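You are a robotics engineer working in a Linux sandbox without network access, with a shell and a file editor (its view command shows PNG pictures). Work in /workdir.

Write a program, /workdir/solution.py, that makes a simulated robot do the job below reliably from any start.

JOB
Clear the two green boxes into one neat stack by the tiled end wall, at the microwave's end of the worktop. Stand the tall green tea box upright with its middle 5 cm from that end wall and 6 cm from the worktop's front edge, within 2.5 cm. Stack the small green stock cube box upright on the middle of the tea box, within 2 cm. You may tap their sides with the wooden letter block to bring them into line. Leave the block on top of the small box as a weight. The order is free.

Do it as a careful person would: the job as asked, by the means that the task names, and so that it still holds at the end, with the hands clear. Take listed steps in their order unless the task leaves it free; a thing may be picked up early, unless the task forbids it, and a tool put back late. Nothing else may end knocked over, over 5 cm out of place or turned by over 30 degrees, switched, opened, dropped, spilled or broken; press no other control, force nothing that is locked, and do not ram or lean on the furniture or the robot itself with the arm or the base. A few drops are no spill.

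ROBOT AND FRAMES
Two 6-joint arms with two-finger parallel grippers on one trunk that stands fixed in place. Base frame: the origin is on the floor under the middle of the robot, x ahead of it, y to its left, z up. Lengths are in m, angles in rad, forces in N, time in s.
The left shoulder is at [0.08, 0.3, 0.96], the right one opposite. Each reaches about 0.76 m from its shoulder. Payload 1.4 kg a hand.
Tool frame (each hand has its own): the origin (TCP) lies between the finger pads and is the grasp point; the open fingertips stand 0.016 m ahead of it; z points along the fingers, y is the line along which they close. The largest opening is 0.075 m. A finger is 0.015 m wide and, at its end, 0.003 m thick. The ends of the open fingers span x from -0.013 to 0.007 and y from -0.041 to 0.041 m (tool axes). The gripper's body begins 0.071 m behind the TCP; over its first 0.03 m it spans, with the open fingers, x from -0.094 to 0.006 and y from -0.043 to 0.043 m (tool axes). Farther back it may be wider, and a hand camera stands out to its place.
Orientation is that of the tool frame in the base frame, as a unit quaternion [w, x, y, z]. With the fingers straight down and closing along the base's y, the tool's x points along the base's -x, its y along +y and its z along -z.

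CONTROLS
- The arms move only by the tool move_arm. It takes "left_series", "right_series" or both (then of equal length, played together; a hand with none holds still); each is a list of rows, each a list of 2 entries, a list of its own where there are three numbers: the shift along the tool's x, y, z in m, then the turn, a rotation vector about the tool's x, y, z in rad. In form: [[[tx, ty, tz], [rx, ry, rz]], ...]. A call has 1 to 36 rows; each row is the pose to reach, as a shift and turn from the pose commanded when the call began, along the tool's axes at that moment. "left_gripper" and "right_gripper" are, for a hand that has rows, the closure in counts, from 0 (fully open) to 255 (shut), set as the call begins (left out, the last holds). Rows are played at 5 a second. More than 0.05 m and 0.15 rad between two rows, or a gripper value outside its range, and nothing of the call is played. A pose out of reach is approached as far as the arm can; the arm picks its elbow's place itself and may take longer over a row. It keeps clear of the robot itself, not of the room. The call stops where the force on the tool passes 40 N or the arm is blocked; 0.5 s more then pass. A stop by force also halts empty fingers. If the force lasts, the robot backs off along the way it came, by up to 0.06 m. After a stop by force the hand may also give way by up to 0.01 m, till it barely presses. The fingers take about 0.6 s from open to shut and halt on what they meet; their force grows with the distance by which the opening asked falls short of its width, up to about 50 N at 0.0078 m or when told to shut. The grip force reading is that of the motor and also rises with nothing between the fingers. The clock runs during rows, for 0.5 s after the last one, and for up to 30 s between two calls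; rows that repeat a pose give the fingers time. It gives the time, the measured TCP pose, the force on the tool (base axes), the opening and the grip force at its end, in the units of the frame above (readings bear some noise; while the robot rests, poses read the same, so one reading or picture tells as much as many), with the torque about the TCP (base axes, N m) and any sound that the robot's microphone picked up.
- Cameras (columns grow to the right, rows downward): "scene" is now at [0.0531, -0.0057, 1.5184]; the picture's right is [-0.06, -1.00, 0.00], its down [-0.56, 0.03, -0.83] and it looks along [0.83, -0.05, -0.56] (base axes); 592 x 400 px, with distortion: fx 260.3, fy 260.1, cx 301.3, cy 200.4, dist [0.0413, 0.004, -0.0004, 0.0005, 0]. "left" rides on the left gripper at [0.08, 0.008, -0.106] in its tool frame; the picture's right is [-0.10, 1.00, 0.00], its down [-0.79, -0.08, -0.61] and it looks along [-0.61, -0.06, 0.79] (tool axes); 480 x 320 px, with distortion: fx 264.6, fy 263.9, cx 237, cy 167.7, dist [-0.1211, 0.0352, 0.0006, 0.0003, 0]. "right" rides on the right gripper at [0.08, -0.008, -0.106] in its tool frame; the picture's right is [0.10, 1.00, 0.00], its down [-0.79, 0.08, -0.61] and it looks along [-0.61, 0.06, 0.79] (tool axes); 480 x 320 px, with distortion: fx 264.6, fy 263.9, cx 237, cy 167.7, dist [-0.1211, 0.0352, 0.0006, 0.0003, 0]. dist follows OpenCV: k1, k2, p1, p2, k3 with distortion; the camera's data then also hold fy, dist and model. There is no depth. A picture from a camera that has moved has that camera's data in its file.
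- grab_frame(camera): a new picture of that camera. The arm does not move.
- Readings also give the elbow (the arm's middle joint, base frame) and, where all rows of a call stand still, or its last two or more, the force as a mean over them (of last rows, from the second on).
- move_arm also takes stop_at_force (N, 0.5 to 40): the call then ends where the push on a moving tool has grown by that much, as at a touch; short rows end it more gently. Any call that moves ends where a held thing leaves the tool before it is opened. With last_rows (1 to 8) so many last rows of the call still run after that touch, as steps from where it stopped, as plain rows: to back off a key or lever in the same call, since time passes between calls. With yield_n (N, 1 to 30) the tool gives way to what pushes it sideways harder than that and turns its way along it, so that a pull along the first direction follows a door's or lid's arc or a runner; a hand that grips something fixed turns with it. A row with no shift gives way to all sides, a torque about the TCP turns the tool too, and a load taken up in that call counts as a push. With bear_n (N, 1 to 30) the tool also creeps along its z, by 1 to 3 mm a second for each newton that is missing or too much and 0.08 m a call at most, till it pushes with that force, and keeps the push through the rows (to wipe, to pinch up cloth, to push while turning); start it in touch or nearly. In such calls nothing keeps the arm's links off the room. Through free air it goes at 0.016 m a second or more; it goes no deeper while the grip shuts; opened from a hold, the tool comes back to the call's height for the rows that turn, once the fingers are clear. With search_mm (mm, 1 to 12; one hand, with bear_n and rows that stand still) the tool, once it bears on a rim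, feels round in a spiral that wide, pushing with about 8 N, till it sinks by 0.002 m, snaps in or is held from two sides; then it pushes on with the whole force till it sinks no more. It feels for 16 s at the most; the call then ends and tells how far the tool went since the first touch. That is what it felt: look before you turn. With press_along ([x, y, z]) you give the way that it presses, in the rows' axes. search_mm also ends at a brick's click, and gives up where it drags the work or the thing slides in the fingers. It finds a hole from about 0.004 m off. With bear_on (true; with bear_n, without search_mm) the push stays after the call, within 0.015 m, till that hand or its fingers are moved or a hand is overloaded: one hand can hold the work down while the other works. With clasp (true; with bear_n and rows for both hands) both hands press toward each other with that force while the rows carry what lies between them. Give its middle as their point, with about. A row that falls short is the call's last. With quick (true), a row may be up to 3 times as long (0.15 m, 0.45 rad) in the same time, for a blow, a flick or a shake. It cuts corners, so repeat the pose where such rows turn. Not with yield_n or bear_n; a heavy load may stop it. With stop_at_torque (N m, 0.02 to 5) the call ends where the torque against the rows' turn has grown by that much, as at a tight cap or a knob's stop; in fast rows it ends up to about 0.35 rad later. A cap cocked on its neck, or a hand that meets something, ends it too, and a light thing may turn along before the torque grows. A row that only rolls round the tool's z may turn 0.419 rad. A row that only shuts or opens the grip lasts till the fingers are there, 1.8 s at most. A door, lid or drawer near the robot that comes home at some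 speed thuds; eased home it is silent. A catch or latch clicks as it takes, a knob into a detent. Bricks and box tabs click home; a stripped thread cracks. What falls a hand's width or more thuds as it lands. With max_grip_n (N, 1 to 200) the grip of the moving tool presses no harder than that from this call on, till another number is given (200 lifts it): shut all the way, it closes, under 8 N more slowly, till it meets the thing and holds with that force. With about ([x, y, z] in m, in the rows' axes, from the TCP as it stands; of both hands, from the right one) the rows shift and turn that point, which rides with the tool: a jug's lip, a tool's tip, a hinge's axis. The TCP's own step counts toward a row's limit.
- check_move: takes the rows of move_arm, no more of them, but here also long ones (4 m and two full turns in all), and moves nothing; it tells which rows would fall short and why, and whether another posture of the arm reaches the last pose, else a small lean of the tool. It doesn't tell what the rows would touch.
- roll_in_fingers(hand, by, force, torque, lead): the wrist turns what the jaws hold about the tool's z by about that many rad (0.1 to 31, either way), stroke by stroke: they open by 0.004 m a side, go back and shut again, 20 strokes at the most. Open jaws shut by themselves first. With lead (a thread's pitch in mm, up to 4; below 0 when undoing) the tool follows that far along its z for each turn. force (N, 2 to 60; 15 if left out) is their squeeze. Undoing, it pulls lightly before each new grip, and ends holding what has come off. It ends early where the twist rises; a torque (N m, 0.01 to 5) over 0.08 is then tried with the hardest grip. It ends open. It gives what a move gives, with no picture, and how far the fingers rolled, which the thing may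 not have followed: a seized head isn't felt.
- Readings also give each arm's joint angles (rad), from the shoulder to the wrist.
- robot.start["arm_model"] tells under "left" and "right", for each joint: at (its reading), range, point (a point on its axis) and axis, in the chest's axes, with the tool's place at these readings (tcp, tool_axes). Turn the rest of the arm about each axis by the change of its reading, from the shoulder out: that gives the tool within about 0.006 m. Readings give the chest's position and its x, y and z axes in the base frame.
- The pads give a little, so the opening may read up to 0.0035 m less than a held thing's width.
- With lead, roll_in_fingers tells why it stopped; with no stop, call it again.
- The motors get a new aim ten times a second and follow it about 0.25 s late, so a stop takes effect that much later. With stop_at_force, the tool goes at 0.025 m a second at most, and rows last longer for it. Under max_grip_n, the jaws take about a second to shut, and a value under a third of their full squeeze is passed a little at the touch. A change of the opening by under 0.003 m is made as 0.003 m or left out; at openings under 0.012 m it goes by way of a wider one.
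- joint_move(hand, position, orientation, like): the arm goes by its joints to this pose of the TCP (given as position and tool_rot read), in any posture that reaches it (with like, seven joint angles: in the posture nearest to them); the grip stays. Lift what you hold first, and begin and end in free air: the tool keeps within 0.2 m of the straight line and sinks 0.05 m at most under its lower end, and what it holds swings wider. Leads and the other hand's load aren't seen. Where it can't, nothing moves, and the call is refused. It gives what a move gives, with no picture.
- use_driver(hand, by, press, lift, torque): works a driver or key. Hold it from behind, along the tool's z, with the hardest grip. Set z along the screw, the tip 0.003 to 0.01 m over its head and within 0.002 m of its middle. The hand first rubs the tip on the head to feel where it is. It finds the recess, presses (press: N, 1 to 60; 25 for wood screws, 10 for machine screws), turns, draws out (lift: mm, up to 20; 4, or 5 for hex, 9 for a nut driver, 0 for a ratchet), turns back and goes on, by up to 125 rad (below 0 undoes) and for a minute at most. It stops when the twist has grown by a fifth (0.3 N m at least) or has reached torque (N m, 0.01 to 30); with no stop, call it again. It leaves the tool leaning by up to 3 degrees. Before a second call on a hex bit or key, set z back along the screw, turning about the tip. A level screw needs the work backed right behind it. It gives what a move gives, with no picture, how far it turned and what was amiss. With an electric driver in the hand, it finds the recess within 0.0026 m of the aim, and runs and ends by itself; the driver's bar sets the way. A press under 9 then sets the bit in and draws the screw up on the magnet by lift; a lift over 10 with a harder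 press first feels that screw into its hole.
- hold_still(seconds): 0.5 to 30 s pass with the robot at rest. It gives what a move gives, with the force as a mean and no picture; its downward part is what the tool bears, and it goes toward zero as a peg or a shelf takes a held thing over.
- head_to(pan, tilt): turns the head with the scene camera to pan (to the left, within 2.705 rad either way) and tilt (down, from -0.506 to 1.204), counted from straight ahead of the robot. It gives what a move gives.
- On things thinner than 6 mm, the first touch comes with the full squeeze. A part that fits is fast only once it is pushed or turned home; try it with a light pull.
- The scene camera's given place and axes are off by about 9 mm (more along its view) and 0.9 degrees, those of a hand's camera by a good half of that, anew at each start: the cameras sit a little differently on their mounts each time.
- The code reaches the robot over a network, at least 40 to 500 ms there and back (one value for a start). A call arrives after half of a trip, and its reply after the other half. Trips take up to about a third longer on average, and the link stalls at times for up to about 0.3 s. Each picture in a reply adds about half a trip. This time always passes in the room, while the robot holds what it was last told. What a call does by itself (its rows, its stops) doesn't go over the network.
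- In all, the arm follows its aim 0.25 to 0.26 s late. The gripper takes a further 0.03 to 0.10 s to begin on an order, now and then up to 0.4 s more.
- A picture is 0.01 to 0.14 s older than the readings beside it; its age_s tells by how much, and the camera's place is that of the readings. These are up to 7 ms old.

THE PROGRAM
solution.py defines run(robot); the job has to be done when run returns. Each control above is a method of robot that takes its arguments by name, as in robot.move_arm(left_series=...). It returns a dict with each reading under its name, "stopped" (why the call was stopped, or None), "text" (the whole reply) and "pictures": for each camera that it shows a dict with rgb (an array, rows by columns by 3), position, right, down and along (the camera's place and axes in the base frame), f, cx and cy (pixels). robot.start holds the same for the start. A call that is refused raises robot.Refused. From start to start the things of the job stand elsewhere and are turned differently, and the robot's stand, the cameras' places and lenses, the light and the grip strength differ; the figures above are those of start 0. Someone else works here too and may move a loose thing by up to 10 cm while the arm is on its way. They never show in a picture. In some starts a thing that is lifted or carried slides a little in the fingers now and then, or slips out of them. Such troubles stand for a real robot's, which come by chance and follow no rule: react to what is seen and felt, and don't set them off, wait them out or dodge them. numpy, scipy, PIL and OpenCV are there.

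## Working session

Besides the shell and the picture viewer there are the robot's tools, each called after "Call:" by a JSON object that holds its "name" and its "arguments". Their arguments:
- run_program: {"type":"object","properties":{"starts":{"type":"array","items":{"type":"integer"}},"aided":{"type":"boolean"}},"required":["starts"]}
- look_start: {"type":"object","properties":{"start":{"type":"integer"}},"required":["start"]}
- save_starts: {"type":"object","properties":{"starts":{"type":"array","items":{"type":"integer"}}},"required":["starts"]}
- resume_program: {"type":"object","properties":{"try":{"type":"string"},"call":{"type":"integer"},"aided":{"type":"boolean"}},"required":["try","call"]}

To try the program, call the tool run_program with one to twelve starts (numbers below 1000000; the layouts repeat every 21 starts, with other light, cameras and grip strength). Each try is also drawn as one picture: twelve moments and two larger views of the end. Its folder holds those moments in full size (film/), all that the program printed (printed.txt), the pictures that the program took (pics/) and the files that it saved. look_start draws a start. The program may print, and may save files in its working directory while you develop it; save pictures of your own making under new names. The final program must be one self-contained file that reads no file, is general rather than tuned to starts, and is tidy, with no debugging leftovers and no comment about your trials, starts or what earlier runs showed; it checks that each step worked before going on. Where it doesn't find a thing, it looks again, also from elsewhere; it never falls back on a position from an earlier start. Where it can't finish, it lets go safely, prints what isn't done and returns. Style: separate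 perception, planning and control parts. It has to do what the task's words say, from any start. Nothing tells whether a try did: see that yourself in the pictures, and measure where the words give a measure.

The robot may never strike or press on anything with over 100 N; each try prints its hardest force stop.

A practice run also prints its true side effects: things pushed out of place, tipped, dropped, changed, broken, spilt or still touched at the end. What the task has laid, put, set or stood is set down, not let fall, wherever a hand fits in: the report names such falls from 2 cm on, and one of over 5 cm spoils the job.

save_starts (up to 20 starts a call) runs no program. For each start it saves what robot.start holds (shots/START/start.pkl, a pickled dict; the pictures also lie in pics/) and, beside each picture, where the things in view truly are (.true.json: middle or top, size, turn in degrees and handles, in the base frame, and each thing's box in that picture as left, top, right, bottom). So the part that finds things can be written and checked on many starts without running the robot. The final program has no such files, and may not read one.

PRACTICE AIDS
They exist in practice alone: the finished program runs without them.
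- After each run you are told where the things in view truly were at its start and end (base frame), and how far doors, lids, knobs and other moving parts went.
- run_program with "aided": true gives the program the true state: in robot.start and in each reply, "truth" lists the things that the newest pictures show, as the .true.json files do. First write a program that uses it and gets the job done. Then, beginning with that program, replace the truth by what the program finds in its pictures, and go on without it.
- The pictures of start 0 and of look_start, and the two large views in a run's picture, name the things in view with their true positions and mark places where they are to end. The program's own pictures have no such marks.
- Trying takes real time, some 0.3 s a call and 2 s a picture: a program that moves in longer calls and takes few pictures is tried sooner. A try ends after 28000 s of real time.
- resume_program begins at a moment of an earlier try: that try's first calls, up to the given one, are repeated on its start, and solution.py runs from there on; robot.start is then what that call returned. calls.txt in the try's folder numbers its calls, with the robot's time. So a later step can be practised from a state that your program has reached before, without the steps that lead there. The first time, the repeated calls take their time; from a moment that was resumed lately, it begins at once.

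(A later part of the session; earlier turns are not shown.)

View /workdir/pics/m0.png

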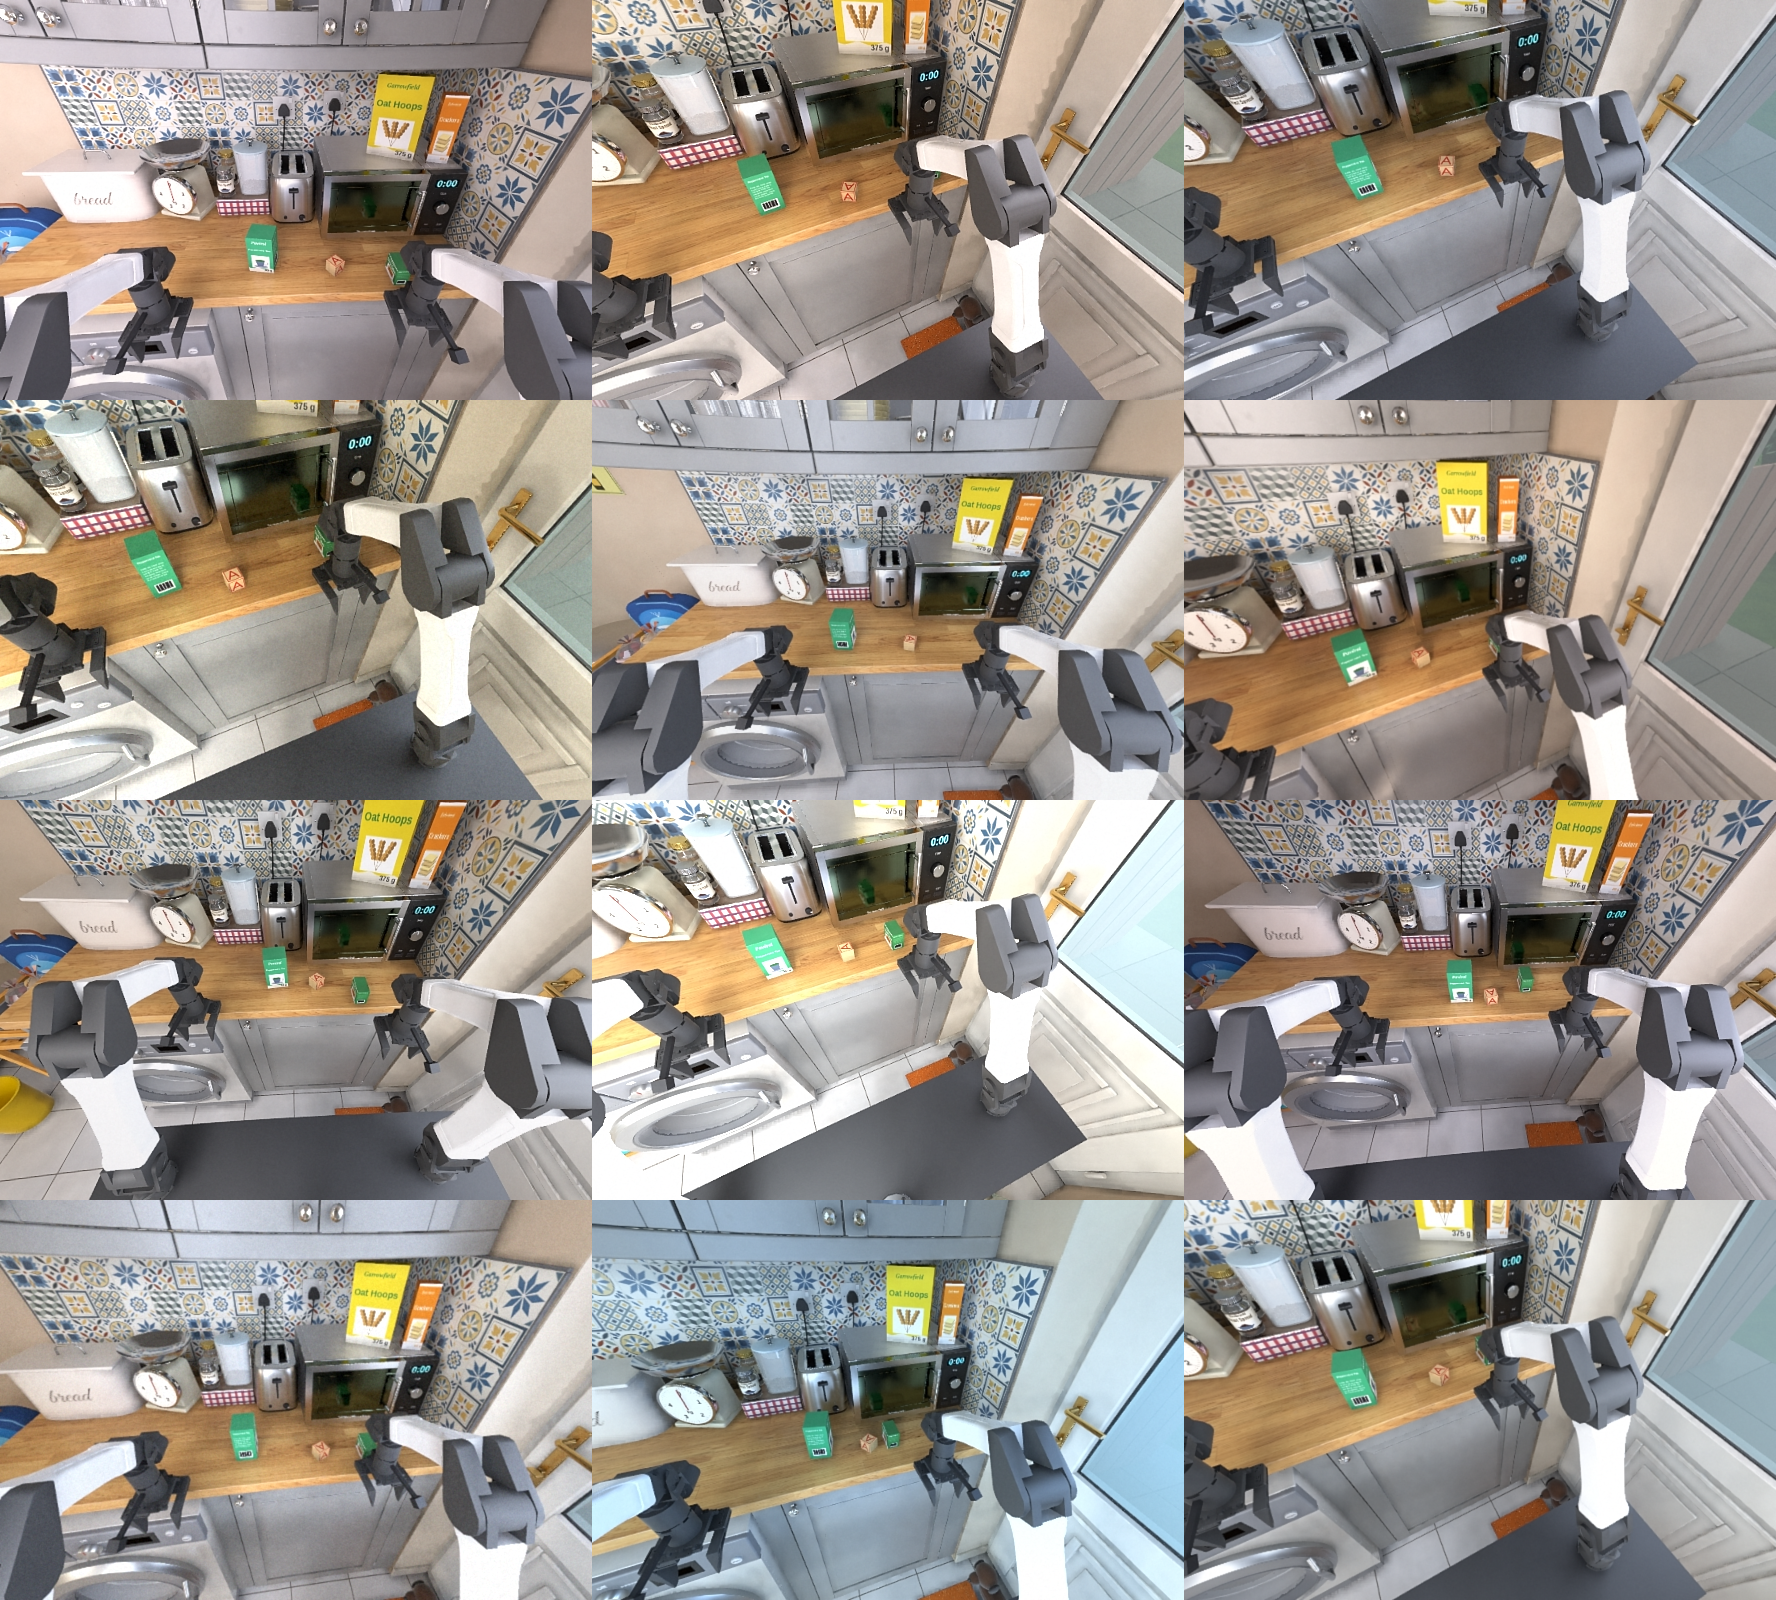

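View /workdir/pics/s0.png

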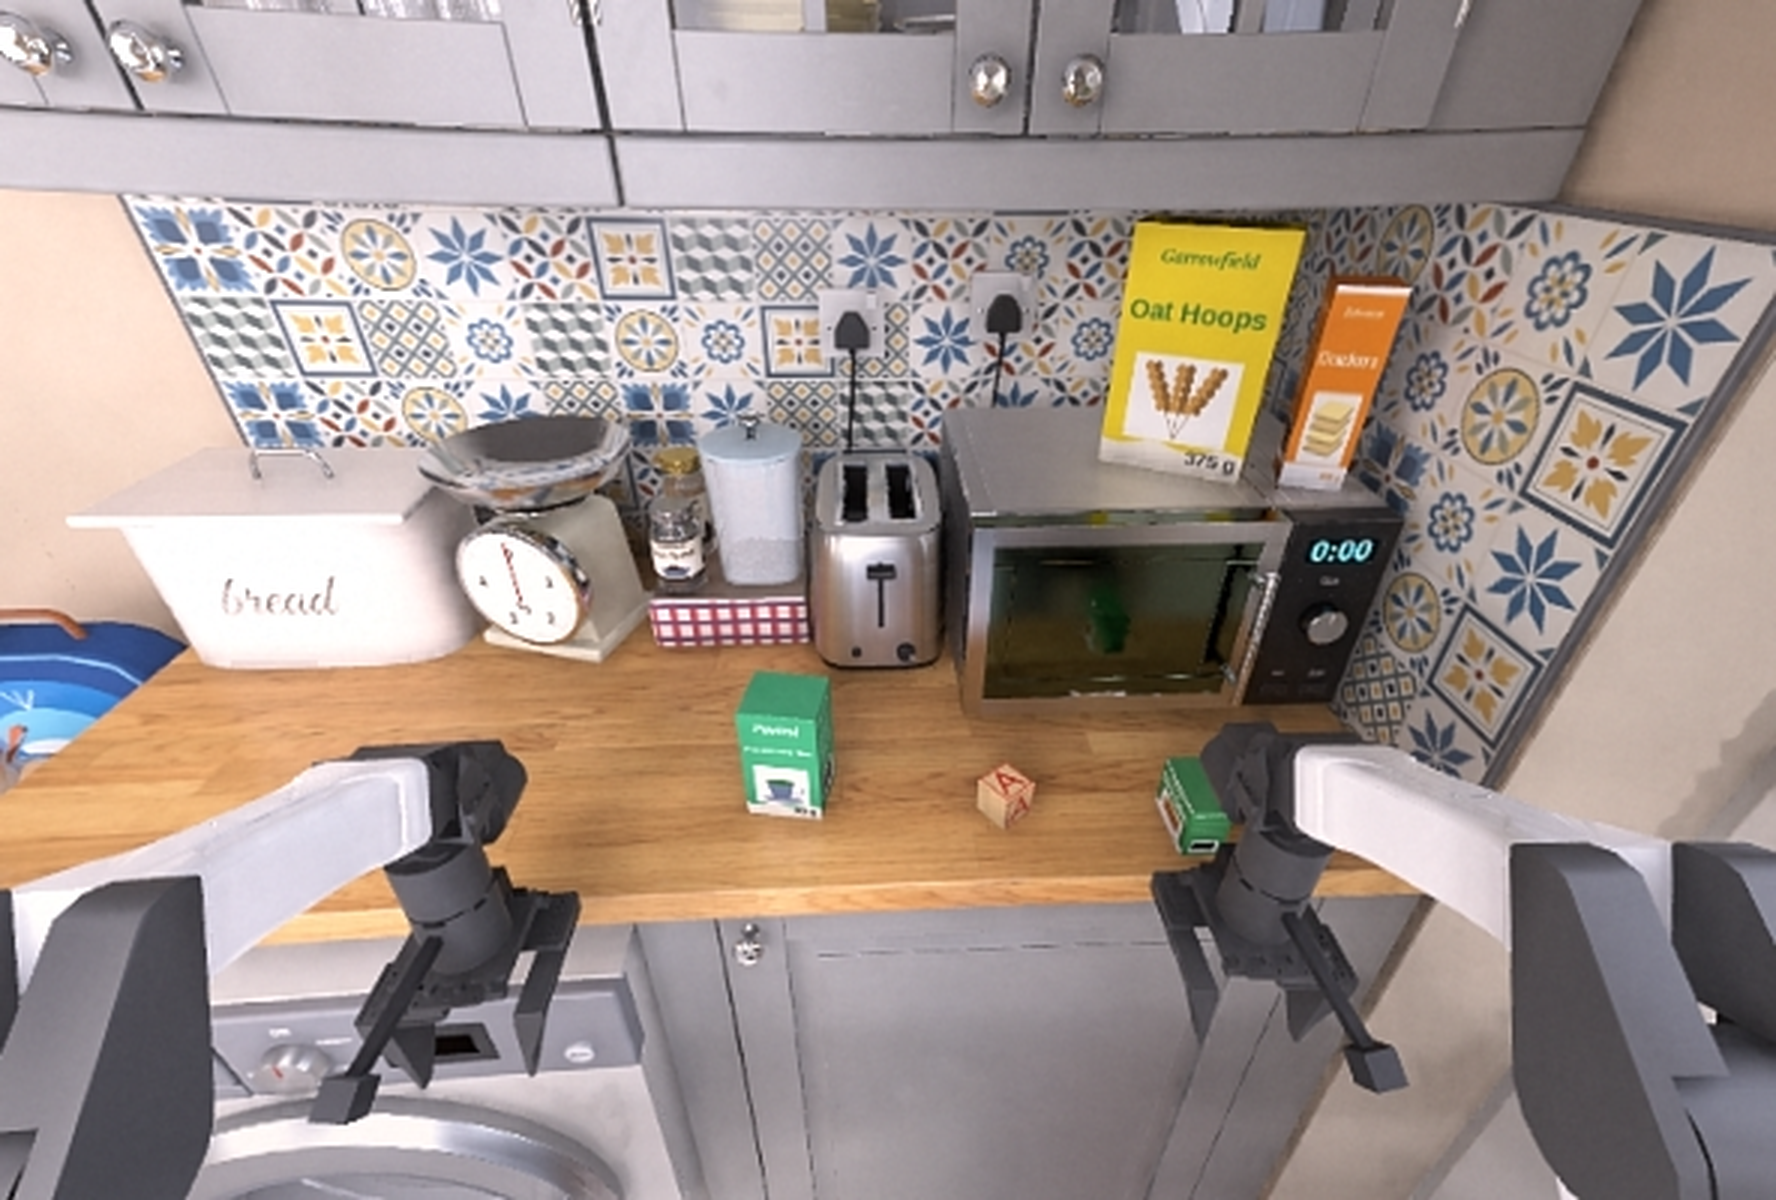

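```bash
cd /workdir; mkdir -p dev; cat > dev/kin.py <<'E'
import numpy as np, pickle
from scipy.spatial.transform import Rotation as Rot
def rot(axis,a): return Rot.from_rotvec(np.asarray(axis,float)*a).as_matrix()
class Arm:
    def __init__(s,m,chest=np.array([0,0,0.96])):
        idx=[0,1,3,4,5,6]
        s.q0=np.array(m['at'])[idx]; s.rng=np.array(m['range'])[idx]
        s.pt=np.array(m['point'])[idx]+chest; ax=np.array(m['axis'])[idx]; s.ax=ax/np.linalg.norm(ax,axis=1)[:,None]
        s.tcp=np.array(m['tcp'])+chest; s.R=Rot.from_matrix(np.array(m['tool_axes']).T).as_matrix()
    def fk(s,q):
        R=np.eye(3);t=np.zeros(3);P=[];A=[]
        for i in range(6):
            P.append(R@s.pt[i]+t);A.append(R@s.ax[i])
            Ri=rot(s.ax[i],q[i]-s.q0[i]); t=t+R@(s.pt[i]-Ri@s.pt[i]); R=R@Ri
        return R@s.tcp+t,R@s.R,np.array(P),np.array(A)
def ik(side,p,R):
    """analytic, returns q, margin(reach m)"""
    sg=1 if side=='right' else -1
    base=np.array([0.06,-0.3*sg,0.96])
    W=p-0.1664*R[:,2]-0.044*R[:,0]
    d=W-base; az=np.arctan2(d[1],d[0]); r=np.hypot(d[0],d[1])-0.02; h=d[2]
    er=np.array([np.cos(az),np.sin(az),0]); n=np.array([-np.sin(az),np.cos(az),0]); up=np.array([0,0,1.])
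    z=R[:,2]; yaw=np.arcsin(np.clip(z@n,-1,1)); el=np.arctan2(z[2],z@er)
    r5=r-0.074*np.cos(el); h5=h-0.074*np.sin(el); D=np.hypot(r5,h5); L1,L2=0.264,0.2523
    margin=L1+L2-D
    if margin<0: return None,margin
    bend=np.arccos(np.clip((D*D-L1*L1-L2*L2)/(2*L1*L2),-1,1))
    e1=np.arctan2(h5,r5)+np.arctan2(L2*np.sin(bend),L1+L2*np.cos(bend))
    a=np.cos(el)*er+np.sin(el)*up; x0=np.cross(n,a)
    y0=np.cross(z,x0); roll=np.arctan2(R[:,0]@y0,R[:,0]@x0)
    q=np.array([sg*az,np.pi/2-e1,bend+0.2405,(e1-bend-el)-0.2405,np.pi/2-sg*yaw,sg*roll])
    return q,margin
RNG=np.array([[-2.58309, 3.01942], [-1.53589, 2.05949], [0.03491, 3.05433], [-1.53589, 1.53589], [0.03491, 3.10669], [-2.05949, 2.05949]])
def toolR(az,pitch,flip=False):
    z=np.array([np.sin(pitch)*np.cos(az),np.sin(pitch)*np.sin(az),-np.cos(pitch)])
    y=np.array([-np.sin(az),np.cos(az),0.])
    if flip:y=-y
    return np.c_[np.cross(y,z),y,z]
if __name__=='__main__':
    s=pickle.load(open('shots/0/start.pkl','rb'))
    for side in('left','right'):
        A=Arm(s['arm_model'][side])
        q=A.q0+np.array([.2,.3,-.2,-.5,.4,.7]); p,R,_,_=A.fk(q); print(q,ik(side,p,R))
    def rng(side,p,az):
        ok=[]
        for flip in(False,True):
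          for pd in range(-100,115,5):
            q,m=ik(side,np.array(p),toolR(az,np.radians(pd),flip))
            if q is not None and m>0.008 and (q>RNG[:,0]+.04).all() and (q<RNG[:,1]-.04).all(): ok.append((pd,flip))
        return [a for a,f in ok if not f],[a for a,f in ok if f]
    import json
    for i in range(21):
        for t in json.load(open(f'shots/{i}/pics/000_scene.true.json'))['things']:
            if 'tea' in t['name']:
                az=np.radians((t['yaw']+90)%180-90)
                p=t['centre'][:2]+[1.01]
                print(i,t['centre'][:2],round(np.degrees(az)))
                for side in('left','right'):
                    a,b=rng(side,p,az); print('    ',side,a,b)
    for z in(1.0,1.085,1.12):
      for az in(-30,-15,0,15):
        print('goal',z,az,rng('right',[0.6,-0.472,z],np.radians(az)))
E
python3 dev/kin.py
```

```text
[0.19633 0.76496 1.42769 0.54144 1.97638 0.69459] (array([0.19644884, 0.76447138, 1.42814775, 0.54150073, 1.97652568,
       0.69466509]), np.float64(0.08833679141223577))
[0.19476 0.76862 1.42752 0.54563 1.96451 0.69459] (array([0.19486087, 0.76823353, 1.42799339, 0.54572529, 1.96452115,
       0.69457381]), np.float64(0.08831451095184129))
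0 [0.638, 0.079] 80
     left [] []
     right [90, 95, 100, 105, 110] []
1 [0.651, 0.034] 5
     left [65, 70, 75, 80, 85, 90, 95, 100, 105, 110] []
     right [70, 75, 80, 85, 90, 95, 100, 105, 110] []
2 [0.583, 0.033] 0
     left [50, 55, 60, 65, 70, 75, 80, 85, 90, 95, 100, 105] []
     right [60, 65, 70, 75, 80, 85, 90, 95, 100, 105, 110] []
3 [0.608, 0.115] 9
     left [45, 50, 55, 60, 65, 70, 75, 80, 85, 90, 95, 100, 105] []
     right [75, 80, 85, 90, 95, 100, 105, 110] []
4 [0.633, 0.151] -5
     left [45, 50, 55, 60, 65, 70, 75, 80, 85, 90, 95, 100, 105, 110] []
     right [] []
5 [0.658, 0.073] -82
     left [85, 90, 95, 100, 105] []
     right [] []
6 [0.61, 0.056] -85
     left [80, 85, 90, 95, 100] []
     right [] []
7 [0.637, 0.097] -86
     left [85, 90, 95, 100] []
     right [] []
8 [0.617, 0.03] 89
     left [] [-100, -95, -90, -85]
     right [85, 90, 95, 100, 105] []
9 [0.597, 0.092] 0
     left [45, 50, 55, 60, 65, 70, 75, 80, 85, 90, 95, 100, 105] []
     right [70, 75, 80, 85, 90, 95, 100, 105, 110] []
10 [0.66, 0.018] -10
     left [60, 65, 70, 75, 80, 85, 90, 95, 100, 105, 110] []
     right [75, 80, 85, 90, 95, 100, 105, 110] []
11 [0.627, 0.021] -10
     left [55, 60, 65, 70, 75, 80, 85, 90, 95, 100, 105, 110] []
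     right [70, 75, 80, 85, 90, 95, 100, 105, 110] []
12 [0.626, 0.007] -87
     left [85, 90, 95, 100, 105, 110] []
     right [] [-95, -90]
13 [0.62, 0.052] -83
     left [80, 85, 90, 95, 100, 105] []
     right [] []
14 [0.666, 0.125] -90
     left [] []
     right [] []
15 [0.636, 0.004] 87
     left [] []
     right [90, 95, 100] []
16 [0.659, 0.116] -80
     left [85, 90, 95, 100, 105] []
     right [] []
17 [0.67, 0.07] 81
     left [] []
     right [] []
18 [0.597, -0.014] 8
     left [60, 65, 70, 75, 80, 85, 90, 95, 100, 105, 110] []
     right [50, 55, 60, 65, 70, 75, 80, 85, 90, 95, 100, 105, 110] []
19 [0.632, 0.055] -86
     left [85, 90, 95, 100, 105] []
     right [] []
20 [0.615, 0.082] -2
     left [50, 55, 60, 65, 70, 75, 80, 85, 90, 95, 100, 105, 110] []
     right [75, 80, 85, 90, 95, 100, 105, 110] []
goal 1.0 -30 ([40, 45, 50, 55, 60, 65, 70, 75, 80, 85, 90, 95, 100, 105], [])
goal 1.0 -15 ([40, 45, 50, 55, 60, 65, 70, 75, 80, 85, 90, 95, 100, 105], [])
goal 1.0 0 ([40, 45, 50, 55, 60, 65, 70, 75, 80, 85, 90, 95, 100, 105], [])
goal 1.0 15 ([45, 50, 55, 60, 65, 70, 75, 80, 85, 90, 95, 100, 105], [])
goal 1.085 -30 ([50, 55, 60, 65, 70, 75, 80, 85, 90, 95, 100, 105, 110], [])
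goal 1.085 -15 ([50, 55, 60, 65, 70, 75, 80, 85, 90, 95, 100, 105, 110], [])
goal 1.085 0 ([50, 55, 60, 65, 70, 75, 80, 85, 90, 95, 100, 105, 110], [])
goal 1.085 15 ([55, 60, 65, 70, 75, 80, 85, 90, 95, 100, 105, 110], [])
goal 1.12 -30 ([55, 60, 65, 70, 75, 80, 85, 90, 95, 100, 105, 110], [])
goal 1.12 -15 ([55, 60, 65, 70, 75, 80, 85, 90, 95, 100, 105, 110], [])
goal 1.12 0 ([60, 65, 70, 75, 80, 85, 90, 95, 100, 105, 110], [])
goal 1.12 15 ([60, 65, 70, 75, 80, 85, 90, 95, 100, 105, 110], [])
```

```bash
cd /workdir; cat > solution.py <<'E'
import numpy as np, pickle, time
from scipy.spatial.transform import Rotation as Rot
def quatR(q): return Rot.from_quat([q[1],q[2],q[3],q[0]]).as_matrix()
def toolR(az,pitch,roll=0):
    az,pitch,roll=np.radians([az,pitch,roll])
    z=np.array([np.sin(pitch)*np.cos(az),np.sin(pitch)*np.sin(az),-np.cos(pitch)])
    y=np.array([-np.sin(az),np.cos(az),0.])
    return np.c_[np.cross(y,z),y,z]@Rot.from_rotvec([0,0,roll]).as_matrix()
def run(robot):
    log=[]
    cmd={s:(np.array(robot.start[s+'_position']),quatR(robot.start[s+'_tool_rot'])) for s in('left','right')}
    def rows(s,p,R,n):
        p0,R0=cmd[s]; d=R0.T@(np.array(p)-p0); w=Rot.from_matrix(R0.T@R).as_rotvec()
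        return [[list(d*k/n),list(w*k/n)] for k in range(1,n+1)]+[[list(d),list(w)]]
    def go(tag,**T):
        n=2
        for s,(p,R) in T.items():
            p0,R0=cmd[s]; n=max(n,int(np.ceil(max(np.linalg.norm(np.array(p)-p0)/0.03,Rot.from_matrix(R0.T@R).magnitude()/0.1))))
        t=time.time()
        r=robot.move_arm(**{s+'_series':rows(s,p,R,n) for s,(p,R) in T.items()})
        for s,(p,R) in T.items():
            cmd[s]=(np.array(p),R)
            print(tag,s,'err',np.round(np.array(r[s+'_position'])-p,4),np.round(np.degrees(Rot.from_matrix(quatR(r[s+'_tool_rot'])@R.T).as_rotvec()),2),r[s+'_ft_force'],r['stopped'],list(r['pictures']),round(time.time()-t,2))
        log.append((tag,r)); return r
    r=robot.head_to(pan=-0.3,tilt=0.75); print(r['text'],list(r['pictures'])); log.append(('head',r))
    r=go('up',right=([0.33,-0.3,1.0],toolR(0,0)),left=([0.33,0.3,1.0],toolR(0,0))); print(r['text'])
    print(robot.check_move(right_series=[[[-0.6,0,0],[0,0,0]]]))
    go('a',right=([0.42,-0.3,1.1],toolR(0,55)),left=([0.42,0.25,1.1],toolR(-20,55)))
    go('b',right=([0.42,-0.1,1.15],toolR(25,60)),left=([0.42,0.25,1.15],toolR(-70,70)))
    go('c',right=([0.42,-0.1,1.2],toolR(25,90)),left=([0.5,0.15,1.1],toolR(-60,60)))
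    go('d',right=([0.42,-0.15,1.2],toolR(25,90,90)),left=([0.55,0.12,1.1],toolR(-25,60)))
    go('e',right=([0.5,-0.3,1.05],toolR(0,50)),left=([0.5,0.15,1.05],toolR(-25,55)))
    go('f',right=([0.58,-0.44,1.08],toolR(0,55)),left=([0.45,0.0,1.15],toolR(-70,60)))
    r=robot.grab_frame(camera='scene'); print(r['text'],list(r))
    pickle.dump(log,open('log.pkl','wb'))
E
```

```text
(no output)
```

Call:
{"name": "run_program", "arguments": {"starts": [0], "aided": true}}

```text
start 0: the program ran to its end; ended at 22 s after 10 calls; force stops 0; side effects: none; picture: runs/004_start0/film.png
truly, at the start (base frame, m): box of peppermint tea middle [0.638, 0.079, 0.975], turned -100.0 degrees; worktop over the washer top [0.831, 0.154, 0.91], turned -180.0 degrees; box of stock cubes middle [0.576, -0.312, 0.94], turned -180.0 degrees; letter block a middle [0.605, -0.135, 0.93], turned -53.0 degrees; washing machine power button middle [0.478, 0.314, 0.787], slid to -0.0 (shut 0.0, open 0.003); washing machine start button middle [0.478, 0.279, 0.745], slid to -0.0 (shut 0.0, open 0.003); washing machine programme dial middle [0.471, 0.521, 0.765], turned to 0.0 degrees (shut 0.0, open 240.0); stop button middle [0.732, -0.459, 0.953], slid to -0.0 (shut 0.0, open 0.002); door middle [0.748, -0.266, 1.043], turned to 0.0 degrees (shut 0.0, open 100.0); start button middle [0.732, -0.503, 0.953], slid to -0.0 (shut 0.0, open 0.002); time dial middle [0.723, -0.481, 1.048], turned to 0.0 degrees (shut 0.0, open 330.0); back door handle middle [0.411, -0.692, 1.07], turned to -0.0 degrees (shut 0.0, open 40.0); washing machine detergent drawer middle [0.544, 0.693, 0.757], slid to 0.0 (shut 0.0, open 0.16)
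truly, at the end (base frame, m): box of peppermint tea middle [0.638, 0.079, 0.975], turned -100.0 degrees; box of stock cubes middle [0.576, -0.312, 0.94], turned -180.0 degrees; letter block a middle [0.605, -0.135, 0.93], turned -53.0 degrees; time dial middle [0.723, -0.481, 1.048], turned to 0.0 degrees (shut 0.0, open 330.0); stop button middle [0.732, -0.459, 0.953], slid to -0.0 (shut 0.0, open 0.002); start button middle [0.732, -0.503, 0.953], slid to -0.0 (shut 0.0, open 0.002); door middle [0.748, -0.266, 1.043], turned to 0.0 degrees (shut 0.0, open 100.0); box of crackers middle [0.83, -0.48, 1.265], turned -110.0 degrees; microwave middle [0.907, -0.322, 1.037], turned -90.0 degrees; box of oat hoops middle [0.88, -0.35, 1.287], turned -120.0 degrees; toaster browning dial middle [0.822, -0.048, 0.948], turned to 100.0 degrees (shut 0.0, open 250.0)
truly, parts that move: washing machine power button slides from 0 (shut) to 3 (open) mm: -0 at the start, -0 to -0 on the way, -0 at the end; washing machine start button slides from 0 (shut) to 3 (open) mm: -0 at the start, -0 to -0 on the way, -0 at the end; washing machine programme dial turns from 0 (shut) to 240 (open) degrees: 0 at the start, 0 to 0 on the way, 0 at the end; stop button slides from 0 (shut) to 2 (open) mm: -0 at the start, -0 to -0 on the way, -0 at the end; door turns from 0 (shut) to 100 (open) degrees: 0 at the start, 0 to 0 on the way, 0 at the end; start button slides from 0 (shut) to 2 (open) mm: -0 at the start, -0 to -0 on the way, -0 at the end; time dial turns from 0 (shut) to 330 (open) degrees: 0 at the start, 0 to 0 on the way, 0 at the end; back door handle turns from 0 (shut) to 40 (open) degrees: -0 at the start, -0 to -0 on the way, -0 at the end
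utton', 'centre': [0.478, 0.314, 0.787], 'handles': [[0.475, 0.314, 0.787]], 'moves': 'slides', 'axis': [1.0, 0.0, 0.0], 'now': -0.0, 'shut_open': [0.0, 0.003]}, {'name': 'washing machine start button', 'centre': [0.478, 0.279, 0.745], 'handles': [[0.475, 0.279, 0.745]], 'moves': 'slides', 'axis': [1.0, 0.0, 0.0], 'now': -0.0, 'shut_open': [0.0, 0.003]}, {'name': 'washing machine programme dial', 'centre': [0.471, 0.521, 0.765], 'handles': [[0.469, 0.521, 0.765]], 'moves': 'turns', 'axis': [1.0, 0.0, 0.0], 'pivot': [0.481, 0.521, 0.765], 'now': 0.0, 'shut_open': [0.0, 240.0]}, {'name': 'back door handle', 'centre': [0.411, -0.692, 1.07], 'handles': [[0.385, -0.686, 1.07]], 'moves': 'turns', 'axis': [0.0, -1.0, 0.0], 'pivot': [0.45, -0.72, 1.07], 'now': -0.0, 'shut_open': [0.0, 40.0]}, {'name': 'door', 'centre': [0.748, -0.266, 1.043], 'handles': [[0.696, -0.396, 1.043]], 'moves': 'turns', 'axis': [0.0, 0.0, -1.0], 'pivot': [0.734, -0.109, 1.037], 'now': 0.0, 'shut_open': [0.0, 100.0]}, {'name': 'stop button', 'centre': [0.732, -0.459, 0.953], 'handles': [[0.73, -0.459, 0.953]], 'moves': 'slides', 'axis': [1.0, 0.0, 0.0], 'now': -0.0, 'shut_open': [0.0, 0.002]}, {'name': 'time dial', 'centre': [0.723, -0.481, 1.048], 'handles': [[0.72, -0.481, 1.048]], 'moves': 'turns', 'axis': [1.0, 0.0, 0.0], 'pivot': [0.734, -0.481, 1.048], 'now': 0.0, 'shut_open': [0.0, 330.0]}], 'pictures': {}}
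a right err [ 0.0004 -0.0004 -0.0014] [-0.11  0.74  0.2 ] [1.7, 0.7, 2.1] None [] 3.51
a left err [ 0.0017  0.0012 -0.0004] [0.01 0.31 0.9 ] [2.3, 0.7, 2.5] None [] 3.51
b right err [-0.0019 -0.0004 -0.0006] [0.13 0.07 0.14] [0.2, -1.6, -1.5] None [] 3.46
b left err [-0.0026 -0.0003 -0.0013] [0.28 0.06 0.17] [-3.4, -3.7, -3.5] None [] 3.46
c right err [ 0.0011  0.0006 -0.0024] [-0.03  0.91  0.34] [3.7, 1.2, 2.9] None [] 2.34
c left err [-0.0047 -0.0005 -0.001 ] [ 0.01  0.41 -0.13] [-5.1, 0.5, -3.4] None [] 2.34
d right err [ 0.0018  0.0004 -0.0006] [-0.53  0.53 -0.22] [2.0, 0.8, 1.6] None [] 4.46
d left err [-0.0034  0.0014 -0.0004] [ 0.25  0.09 -0.34] [-4.6, 2.1, -2.6] None [] 4.46
e right err [-0.0023 -0.0014  0.    ] [ 0.55  0.46 -0.37] [-4.9, 0.2, -1.3] None [] 4.76
e left err [ 0.0018 -0.0009 -0.0022] [0.15 0.21 0.05] [2.3, -1.1, 1.0] None [] 4.76
f right err [0.0001 0.0022 0.0023] [ 0.   -0.54 -0.26] [-4.3, 2.2, -2.9] None [] 2.81
f left err [-0.0015  0.0025  0.0028] [-0.07 -0.38  0.72] [-5.0, 1.9, -4.1] None [] 2.81
taken ['stopped', 'text', 'taken', 'truth', 'pictures']
```

```bash
cd /workdir; ls -R runs/004_start0; cut -c1-900 runs/004_start0/printed.txt | head -70; cat runs/004_start0/calls.txt | cut -c1-200
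```

```text
runs/004_start0:
calls.txt
film
film.png
log.pkl
pics
printed.txt
solution.py

runs/004_start0/film:
00_0s.png
01_0s.png
02_6s.png
03_6s.png
04_16s.png
05_16s.png
06_22s.png
07_22s.png
08_22s.png
09_22s.png
10_22s.png
11_22s.png

runs/004_start0/pics:
000_left.json
000_left.png
000_right.json
000_right.png
000_scene.json
000_scene.png
013_scene.json
013_scene.png
time_s: 1.3
left_position: [0.3987, 0.3029, 0.8853]
left_tool_rot: [0.003, 0.001, 1.0, 0.003]
left_ft_force: [-0.5, -0.5, -0.2]
left_torque: [0.0, -0.04, 0.01]
left_opening: 0.075
left_grasp_force: 0.1
left_joint angles: [-0.003, 0.464, 0.0, 1.628, 1.042, 1.576, -0.005]
left_elbow: [0.1981, 0.3011, 1.1959]
right_position: [0.397, -0.3012, 0.8844]
right_tool_rot: [0.0, 0.0, 1.0, 0.003]
right_ft_force: [-0.5, -0.4, -0.3]
right_torque: [0.01, -0.03, 0.0]
right_opening: 0.075
right_grasp_force: 0.1
right_joint angles: [-0.005, 0.468, 0.0, 1.628, 1.045, 1.564, -0.005]
right_elbow: [0.199, -0.3009, 1.1961]
chest position: [-0.0, 0.0001, 0.96]
chest axes: [[1.0, 0.0, 0.0], [0.0, 1.0, 0.0], [0.0, 0.0, 1.0]]
head pan, tilt: [-0.302, 0.75] []
up right err [-0.0007  0.     -0.0037] [0.34 0.57 0.11] [0.8, -0.8, -2.7] None [] 2.28
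up left err [-0.0015  0.001  -0.004 ] [ 0.11  0.92 -0.11] [0.4, 0.7, -2.2] None [] 2.28
time_s: 3.2
left_position: [0.3285, 0.301, 0.996]
left_tool_rot: [-0.008, 0.001, 1.0, 0.001]
left_ft_force: [0.4, 0.7, -2.2]
left_torque: [-0.01, -0.02, -0.02]
left_opening: 0.075
left_grasp_force: 0.0
left_joint angles: [-0.002, 0.169, 0.0, 1.581, 1.408, 1.573, -0.003]
left_elbow: [0.1249, 0.3, 1.2202]
right_position: [0.3293, -0.3, 0.9963]
right_tool_rot: [-0.005, -0.001, 1.0, 0.003]
right_ft_force: [0.8, -0.8, -2.7]
right_torque: [0.01, -0.04, -0.01]
right_opening: 0.075
right_grasp_force: 0.1
right_joint angles: [-0.002, 0.168, 0.0, 1.581, 1.403, 1.566, -0.005]
right_elbow: [0.124, -0.3001, 1.22]
left joints allow a turn about the tool's z of: [2.094, -2.094]
right joints allow a turn about the tool's z of: [2.094, -2.094]
chest position: [-0.0, 0.0001, 0.96]
chest axes: [[1.0, 0.0, 0.0], [0.0, 1.0, 0.0], [0.0, 0.0, 1.0]]
head pan, tilt: [-0.302, 0.75]
{'stopped': None, 'text': 'right hand would fall short: row 1 (row 1: joint 4 at its end (1 is at the shoulder); short by 0.511 m and 0.0 rad; no clear posture reaches the last pose from here)', 'right hand would fall short': 'row 1 (row 1: joint 4 at its end (1 is at the shoulder); short by 0.511 m and 0.0 rad; no clear posture reaches the last pose from here)', 'truth': [{'name': 'box of peppermint tea', 'centre': [0.638, 0.079, 0.975], 'size': [0.075, 0.065, 0.13], 'yaw': -100.0, 'tilt': 0, 'foot_top_z': [0.91, 1.04]}, {'name': 'worktop over the washer', 'top': [0.831, 0.154, 0.91], 'size': [0.582, 1.352], 'yaw': -180.0}, {'name': 'box of stock cubes', 'centre': [0.576, -0.312, 0.94], 'size': [0.07, 0.04, 0.06], 'yaw': -180.0, 'tilt': 0, 'foot_top_z': [0.91, 0.97]}, {'name': 'letter block a', 'centre': [0.605, -0.135, 0.93], 'size':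 [0.04, 0.04, 0.04], 'yaw': -53.0, 'tilt': 0, 'foot_t
a right err [ 0.0004 -0.0004 -0.0014] [-0.11  0.74  0.2 ] [1.7, 0.7, 2.1] None [] 3.51
a left err [ 0.0017  0.0012 -0.0004] [0.01 0.31 0.9 ] [2.3, 0.7, 2.5] None [] 3.51
b right err [-0.0019 -0.0004 -0.0006] [0.13 0.07 0.14] [0.2, -1.6, -1.5] None [] 3.46
b left err [-0.0026 -0.0003 -0.0013] [0.28 0.06 0.17] [-3.4, -3.7, -3.5] None [] 3.46
c right err [ 0.0011  0.0006 -0.0024] [-0.03  0.91  0.34] [3.7, 1.2, 2.9] None [] 2.34
c left err [-0.0047 -0.0005 -0.001 ] [ 0.01  0.41 -0.13] [-5.1, 0.5, -3.4] None [] 2.34
d right err [ 0.0018  0.0004 -0.0006] [-0.53  0.53 -0.22] [2.0, 0.8, 1.6] None [] 4.46
d left err [-0.0034  0.0014 -0.0004] [ 0.25  0.09 -0.34] [-4.6, 2.1, -2.6] None [] 4.46
e right err [-0.0023 -0.0014  0.    ] [ 0.55  0.46 -0.37] [-4.9, 0.2, -1.3] None [] 4.76
e left err [ 0.0018 -0.0009 -0.0022] [0.15 0.21 0.05] [2.3, -1.1, 1.0] None [] 4.76
f right err [0.0001 0.0022 0.0023] [ 0.   -0.54 -0.26] [-4.3, 2.2, -2.9] None [] 2.81
f left err [-0.0015  0.0025  0.0028] [-0.07 -0.38  0.72] [-5.0, 1.9, -4.1] None [] 2.81
taken ['stopped', 'text', 'taken', 'truth', 'pictures']
1 1.3 s head_to
2 3.2 s move_arm
3 3.4 s check_move
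4 6.5 s move_arm
5 9.3 s move_arm
6 11.4 s move_arm
7 15.5 s move_arm
8 19.6 s move_arm
9 22.1 s move_arm
10 22.3 s grab_frame
```

View /workdir/runs/004_start0/film.png

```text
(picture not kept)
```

```bash
cd /workdir; cat > dev/cam.py <<'E'
import numpy as np, cv2
def proj(c,P):
    P=np.atleast_2d(P); R=np.array([c['right'],c['down'],c['along']]); X=(P-c['position'])@R.T
    x,y=X[:,0]/X[:,2],X[:,1]/X[:,2]; k1,k2,p1,p2,k3=c['dist']; r=x*x+y*y; g=1+k1*r+k2*r*r+k3*r**3
    return np.c_[c['f']*(x*g+2*p1*x*y+p2*(r+2*x*x))+c['cx'],c['fy']*(y*g+p1*(r+2*y*y)+2*p2*x*y)+c['cy']]
E
python3 -c "
from PIL import Image
im=Image.open('runs/004_start0/film.png'); im.crop((330,770,630,830)).resize((1500,300),Image.LANCZOS).save('pics/a.png')
import pickle,sys,cv2,numpy as np
sys.path.insert(0,'dev'); from cam import *
out=[]
for i,dx,dy in((6,-.05,.05),(8,0,0)):
    c=pickle.load(open(f'shots/{i}/start.pkl','rb'))['pictures']['scene']
    im=cv2.resize(c['rgb'],None,fx=4,fy=4,interpolation=cv2.INTER_CUBIC)
    for x,y,col in((0.54,-0.522,(255,0,0)),(0.52,-0.54,(0,0,255))):
        P=[[x+dx,t,0.91] for t in np.linspace(y+dy,0.8,60)]+[[t,y+dy,0.91] for t in np.linspace(x+dx,0.8,20)]
        for u in proj(c,P): cv2.circle(im,tuple(int(v) for v in (u+.5)*4-.5),2,col,-1)
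    out.append(im[500:1050,700:2200])
Image.fromarray(np.vstack(out)).save('pics/b.png')
"
```

```text
(no output)
```

View /workdir/pics/a.png

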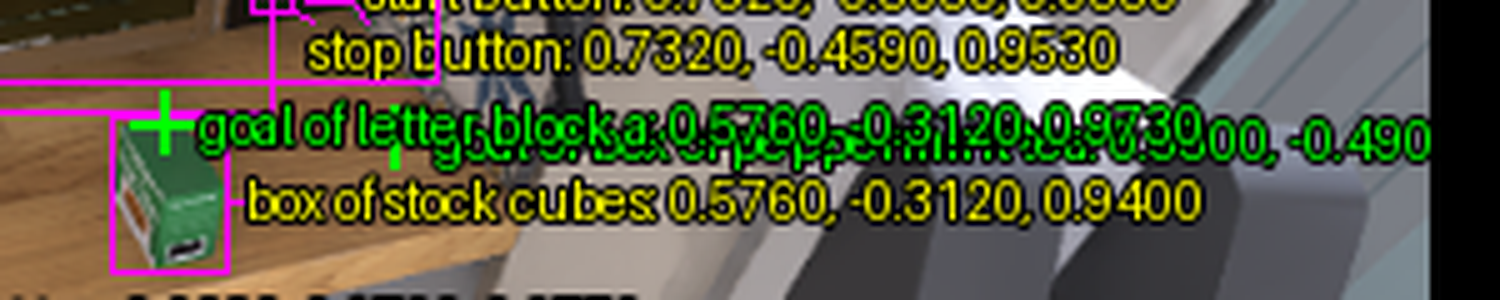

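View /workdir/pics/b.png

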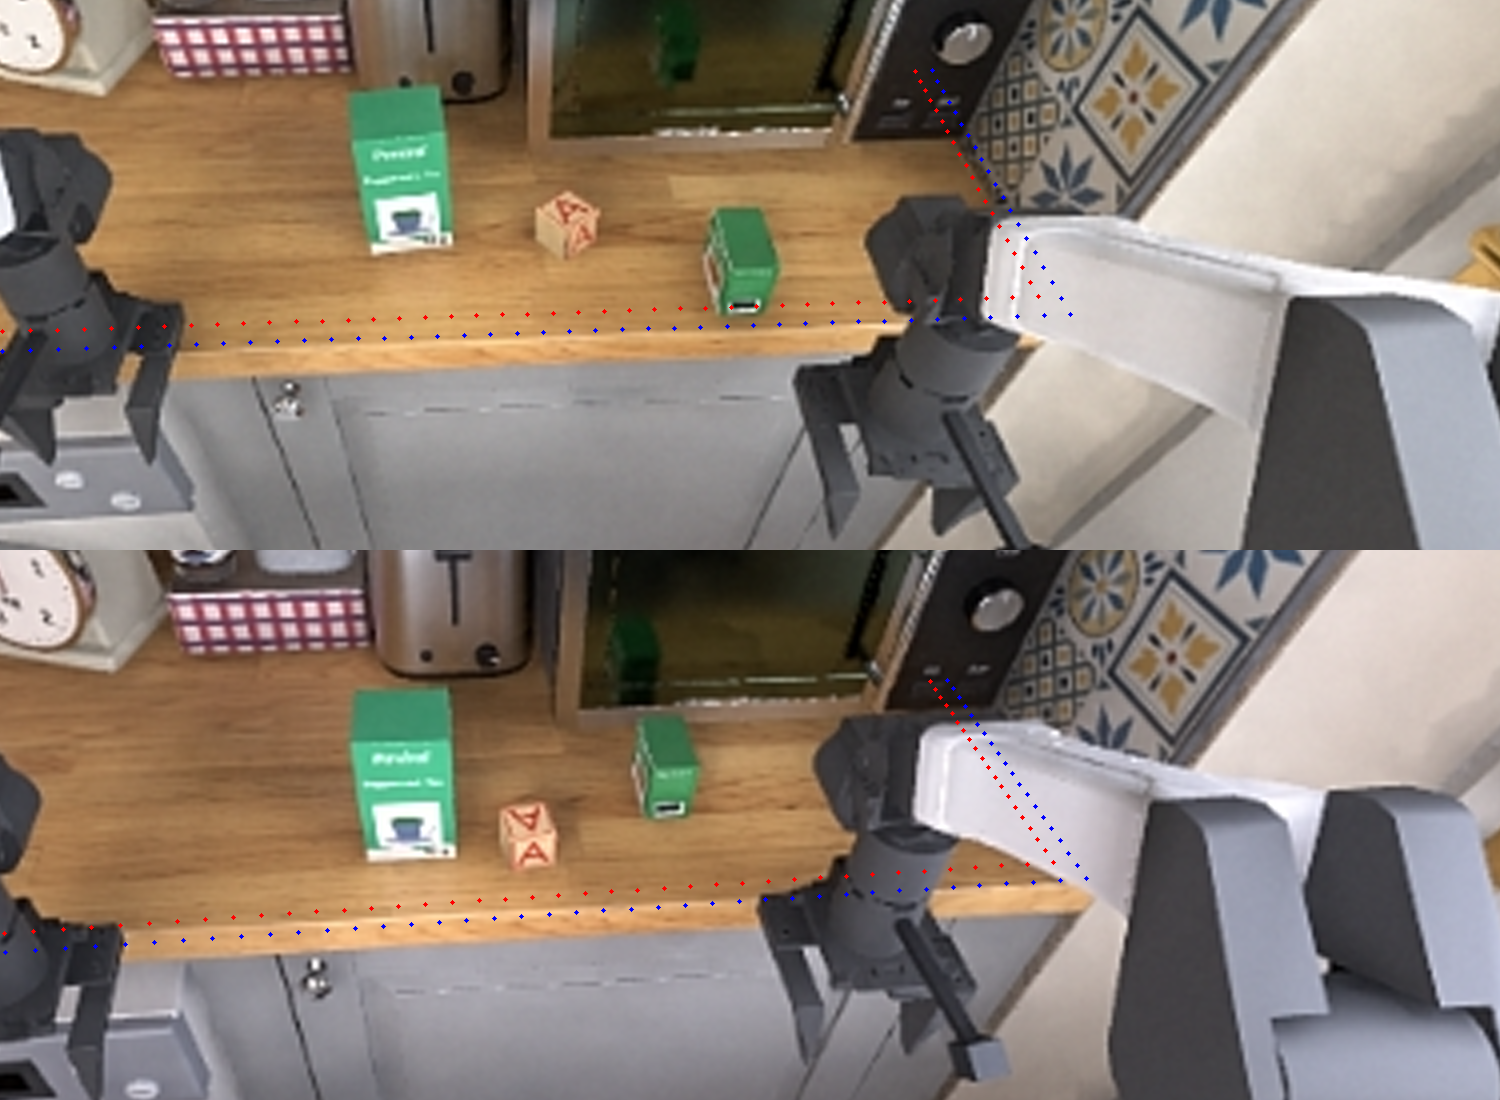

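```bash
cd /workdir; cat > dev/base.py <<'E'
import numpy as np, pickle, time
from scipy.spatial.transform import Rotation as Rot
def quatR(q): return Rot.from_quat([q[1],q[2],q[3],q[0]]).as_matrix()
def toolR(az,pitch,roll=0):
    az,pitch,roll=np.radians([az,pitch,roll])
    z=np.array([np.sin(pitch)*np.cos(az),np.sin(pitch)*np.sin(az),-np.cos(pitch)])
    y=np.array([-np.sin(az),np.cos(az),0.])
    return np.c_[np.cross(y,z),y,z]@Rot.from_rotvec([0,0,roll]).as_matrix()
class Ex:
    def __init__(s,robot):
        s.robot=robot; s.log=[]; s.last=robot.start
        s.cmd={h:(np.array(robot.start[h+'_position']),quatR(robot.start[h+'_tool_rot'])) for h in('left','right')}
    def rows(s,h,p,R,n):
        p0,R0=s.cmd[h]; d=R0.T@(np.array(p)-p0); w=Rot.from_matrix(R0.T@R).as_rotvec()
        return [[list(d*k/n),list(w*k/n)] for k in range(1,n+1)]+[[list(d),list(w)]]
    def go(s,tag,kw={},step=0.03,**T):
        n=2
        for h,(p,R) in T.items():
            p0,R0=s.cmd[h]; n=max(n,int(np.ceil(max(np.linalg.norm(np.array(p)-p0)/step,Rot.from_matrix(R0.T@R).magnitude()/0.1))))
        n=min(n,35)
        r=s.robot.move_arm(**{h+'_series':s.rows(h,p,R,n) for h,(p,R) in T.items()},**kw)
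        for h,(p,R) in T.items():
            s.cmd[h]=(np.array(p),R)
            print(tag,h,'t',r['time_s'],'err',np.round(np.array(r[h+'_position'])-p,4),np.round(np.degrees(Rot.from_matrix(quatR(r[h+'_tool_rot'])@R.T).as_rotvec()),2),r[h+'_ft_force'],r[h+'_opening'],r[h+'_grasp_force'],r['stopped'])
        s.last=r; return r
    def pic(s,tag,*cams):
        for c in cams:
            r=s.robot.grab_frame(camera=c); s.log.append(dict(tag=tag,cam=c,pic=r['pictures'][c],truth=r.get('truth'),read={k:v for k,v in s.last.items() if k not in('truth','pictures','text')}))
        return r
    def save(s): pickle.dump(dict(log=s.log,start=s.robot.start),open('log.pkl','wb'))
    def thing(s,n):
        for r in [dict(truth=l['truth']) for l in s.log[::-1]]+[s.robot.start]:
            for t in r['truth']:
                if n in t['name']: return t
E
cat dev/base.py > solution.py; cat >> solution.py <<'E'
def run(robot):
    e=Ex(robot); go=e.go; pic=e.pic
    robot.head_to(pan=-0.3,tilt=0.75)
    go('up',right=([0.30,-0.3,1.0],toolR(0,0)),left=([0.30,0.3,1.0],toolR(0,0)))
    go('a',right=([0.36,-0.3,1.0],toolR(10,45)),left=([0.36,0.25,1.0],toolR(-30,45))); r=pic('a','scene','left','right'); print(r['truth'])
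    go('b',right=([0.38,-0.15,1.02],toolR(10,45)),left=([0.42,0.15,1.02],toolR(-25,50))); pic('b','scene','left','right')
    go('c',right=([0.45,-0.3,0.98],toolR(0,45)),left=([0.52,0.13,1.02],toolR(-25,55))); pic('c','scene','left','right')
    go('d',right=([0.46,-0.42,1.0],toolR(0,45)),left=([0.55,0.2,1.03],toolR(-60,65))); pic('d','scene','left','right')
    go('e',right=([0.56,-0.45,1.02],toolR(0,50)),left=([0.48,-0.05,1.06],toolR(-70,55))); pic('e','scene','left','right')
    go('f',right=([0.45,-0.25,1.06],toolR(50,50)),left=([0.42,0.05,1.0],toolR(-30,45))); pic('f','scene','left','right')
    go('g',right=([0.38,-0.15,1.02],toolR(10,45)),left=([0.42,0.15,1.02],toolR(-25,50))); pic('g','scene','left','right')
    go('h',kw=dict(left_gripper=255,right_gripper=128),right=([0.36,-0.3,1.0],toolR(10,45)),left=([0.36,0.25,1.0],toolR(-30,45))); pic('h','scene','left','right')
    e.save()
E
```

```text
(no output)
```

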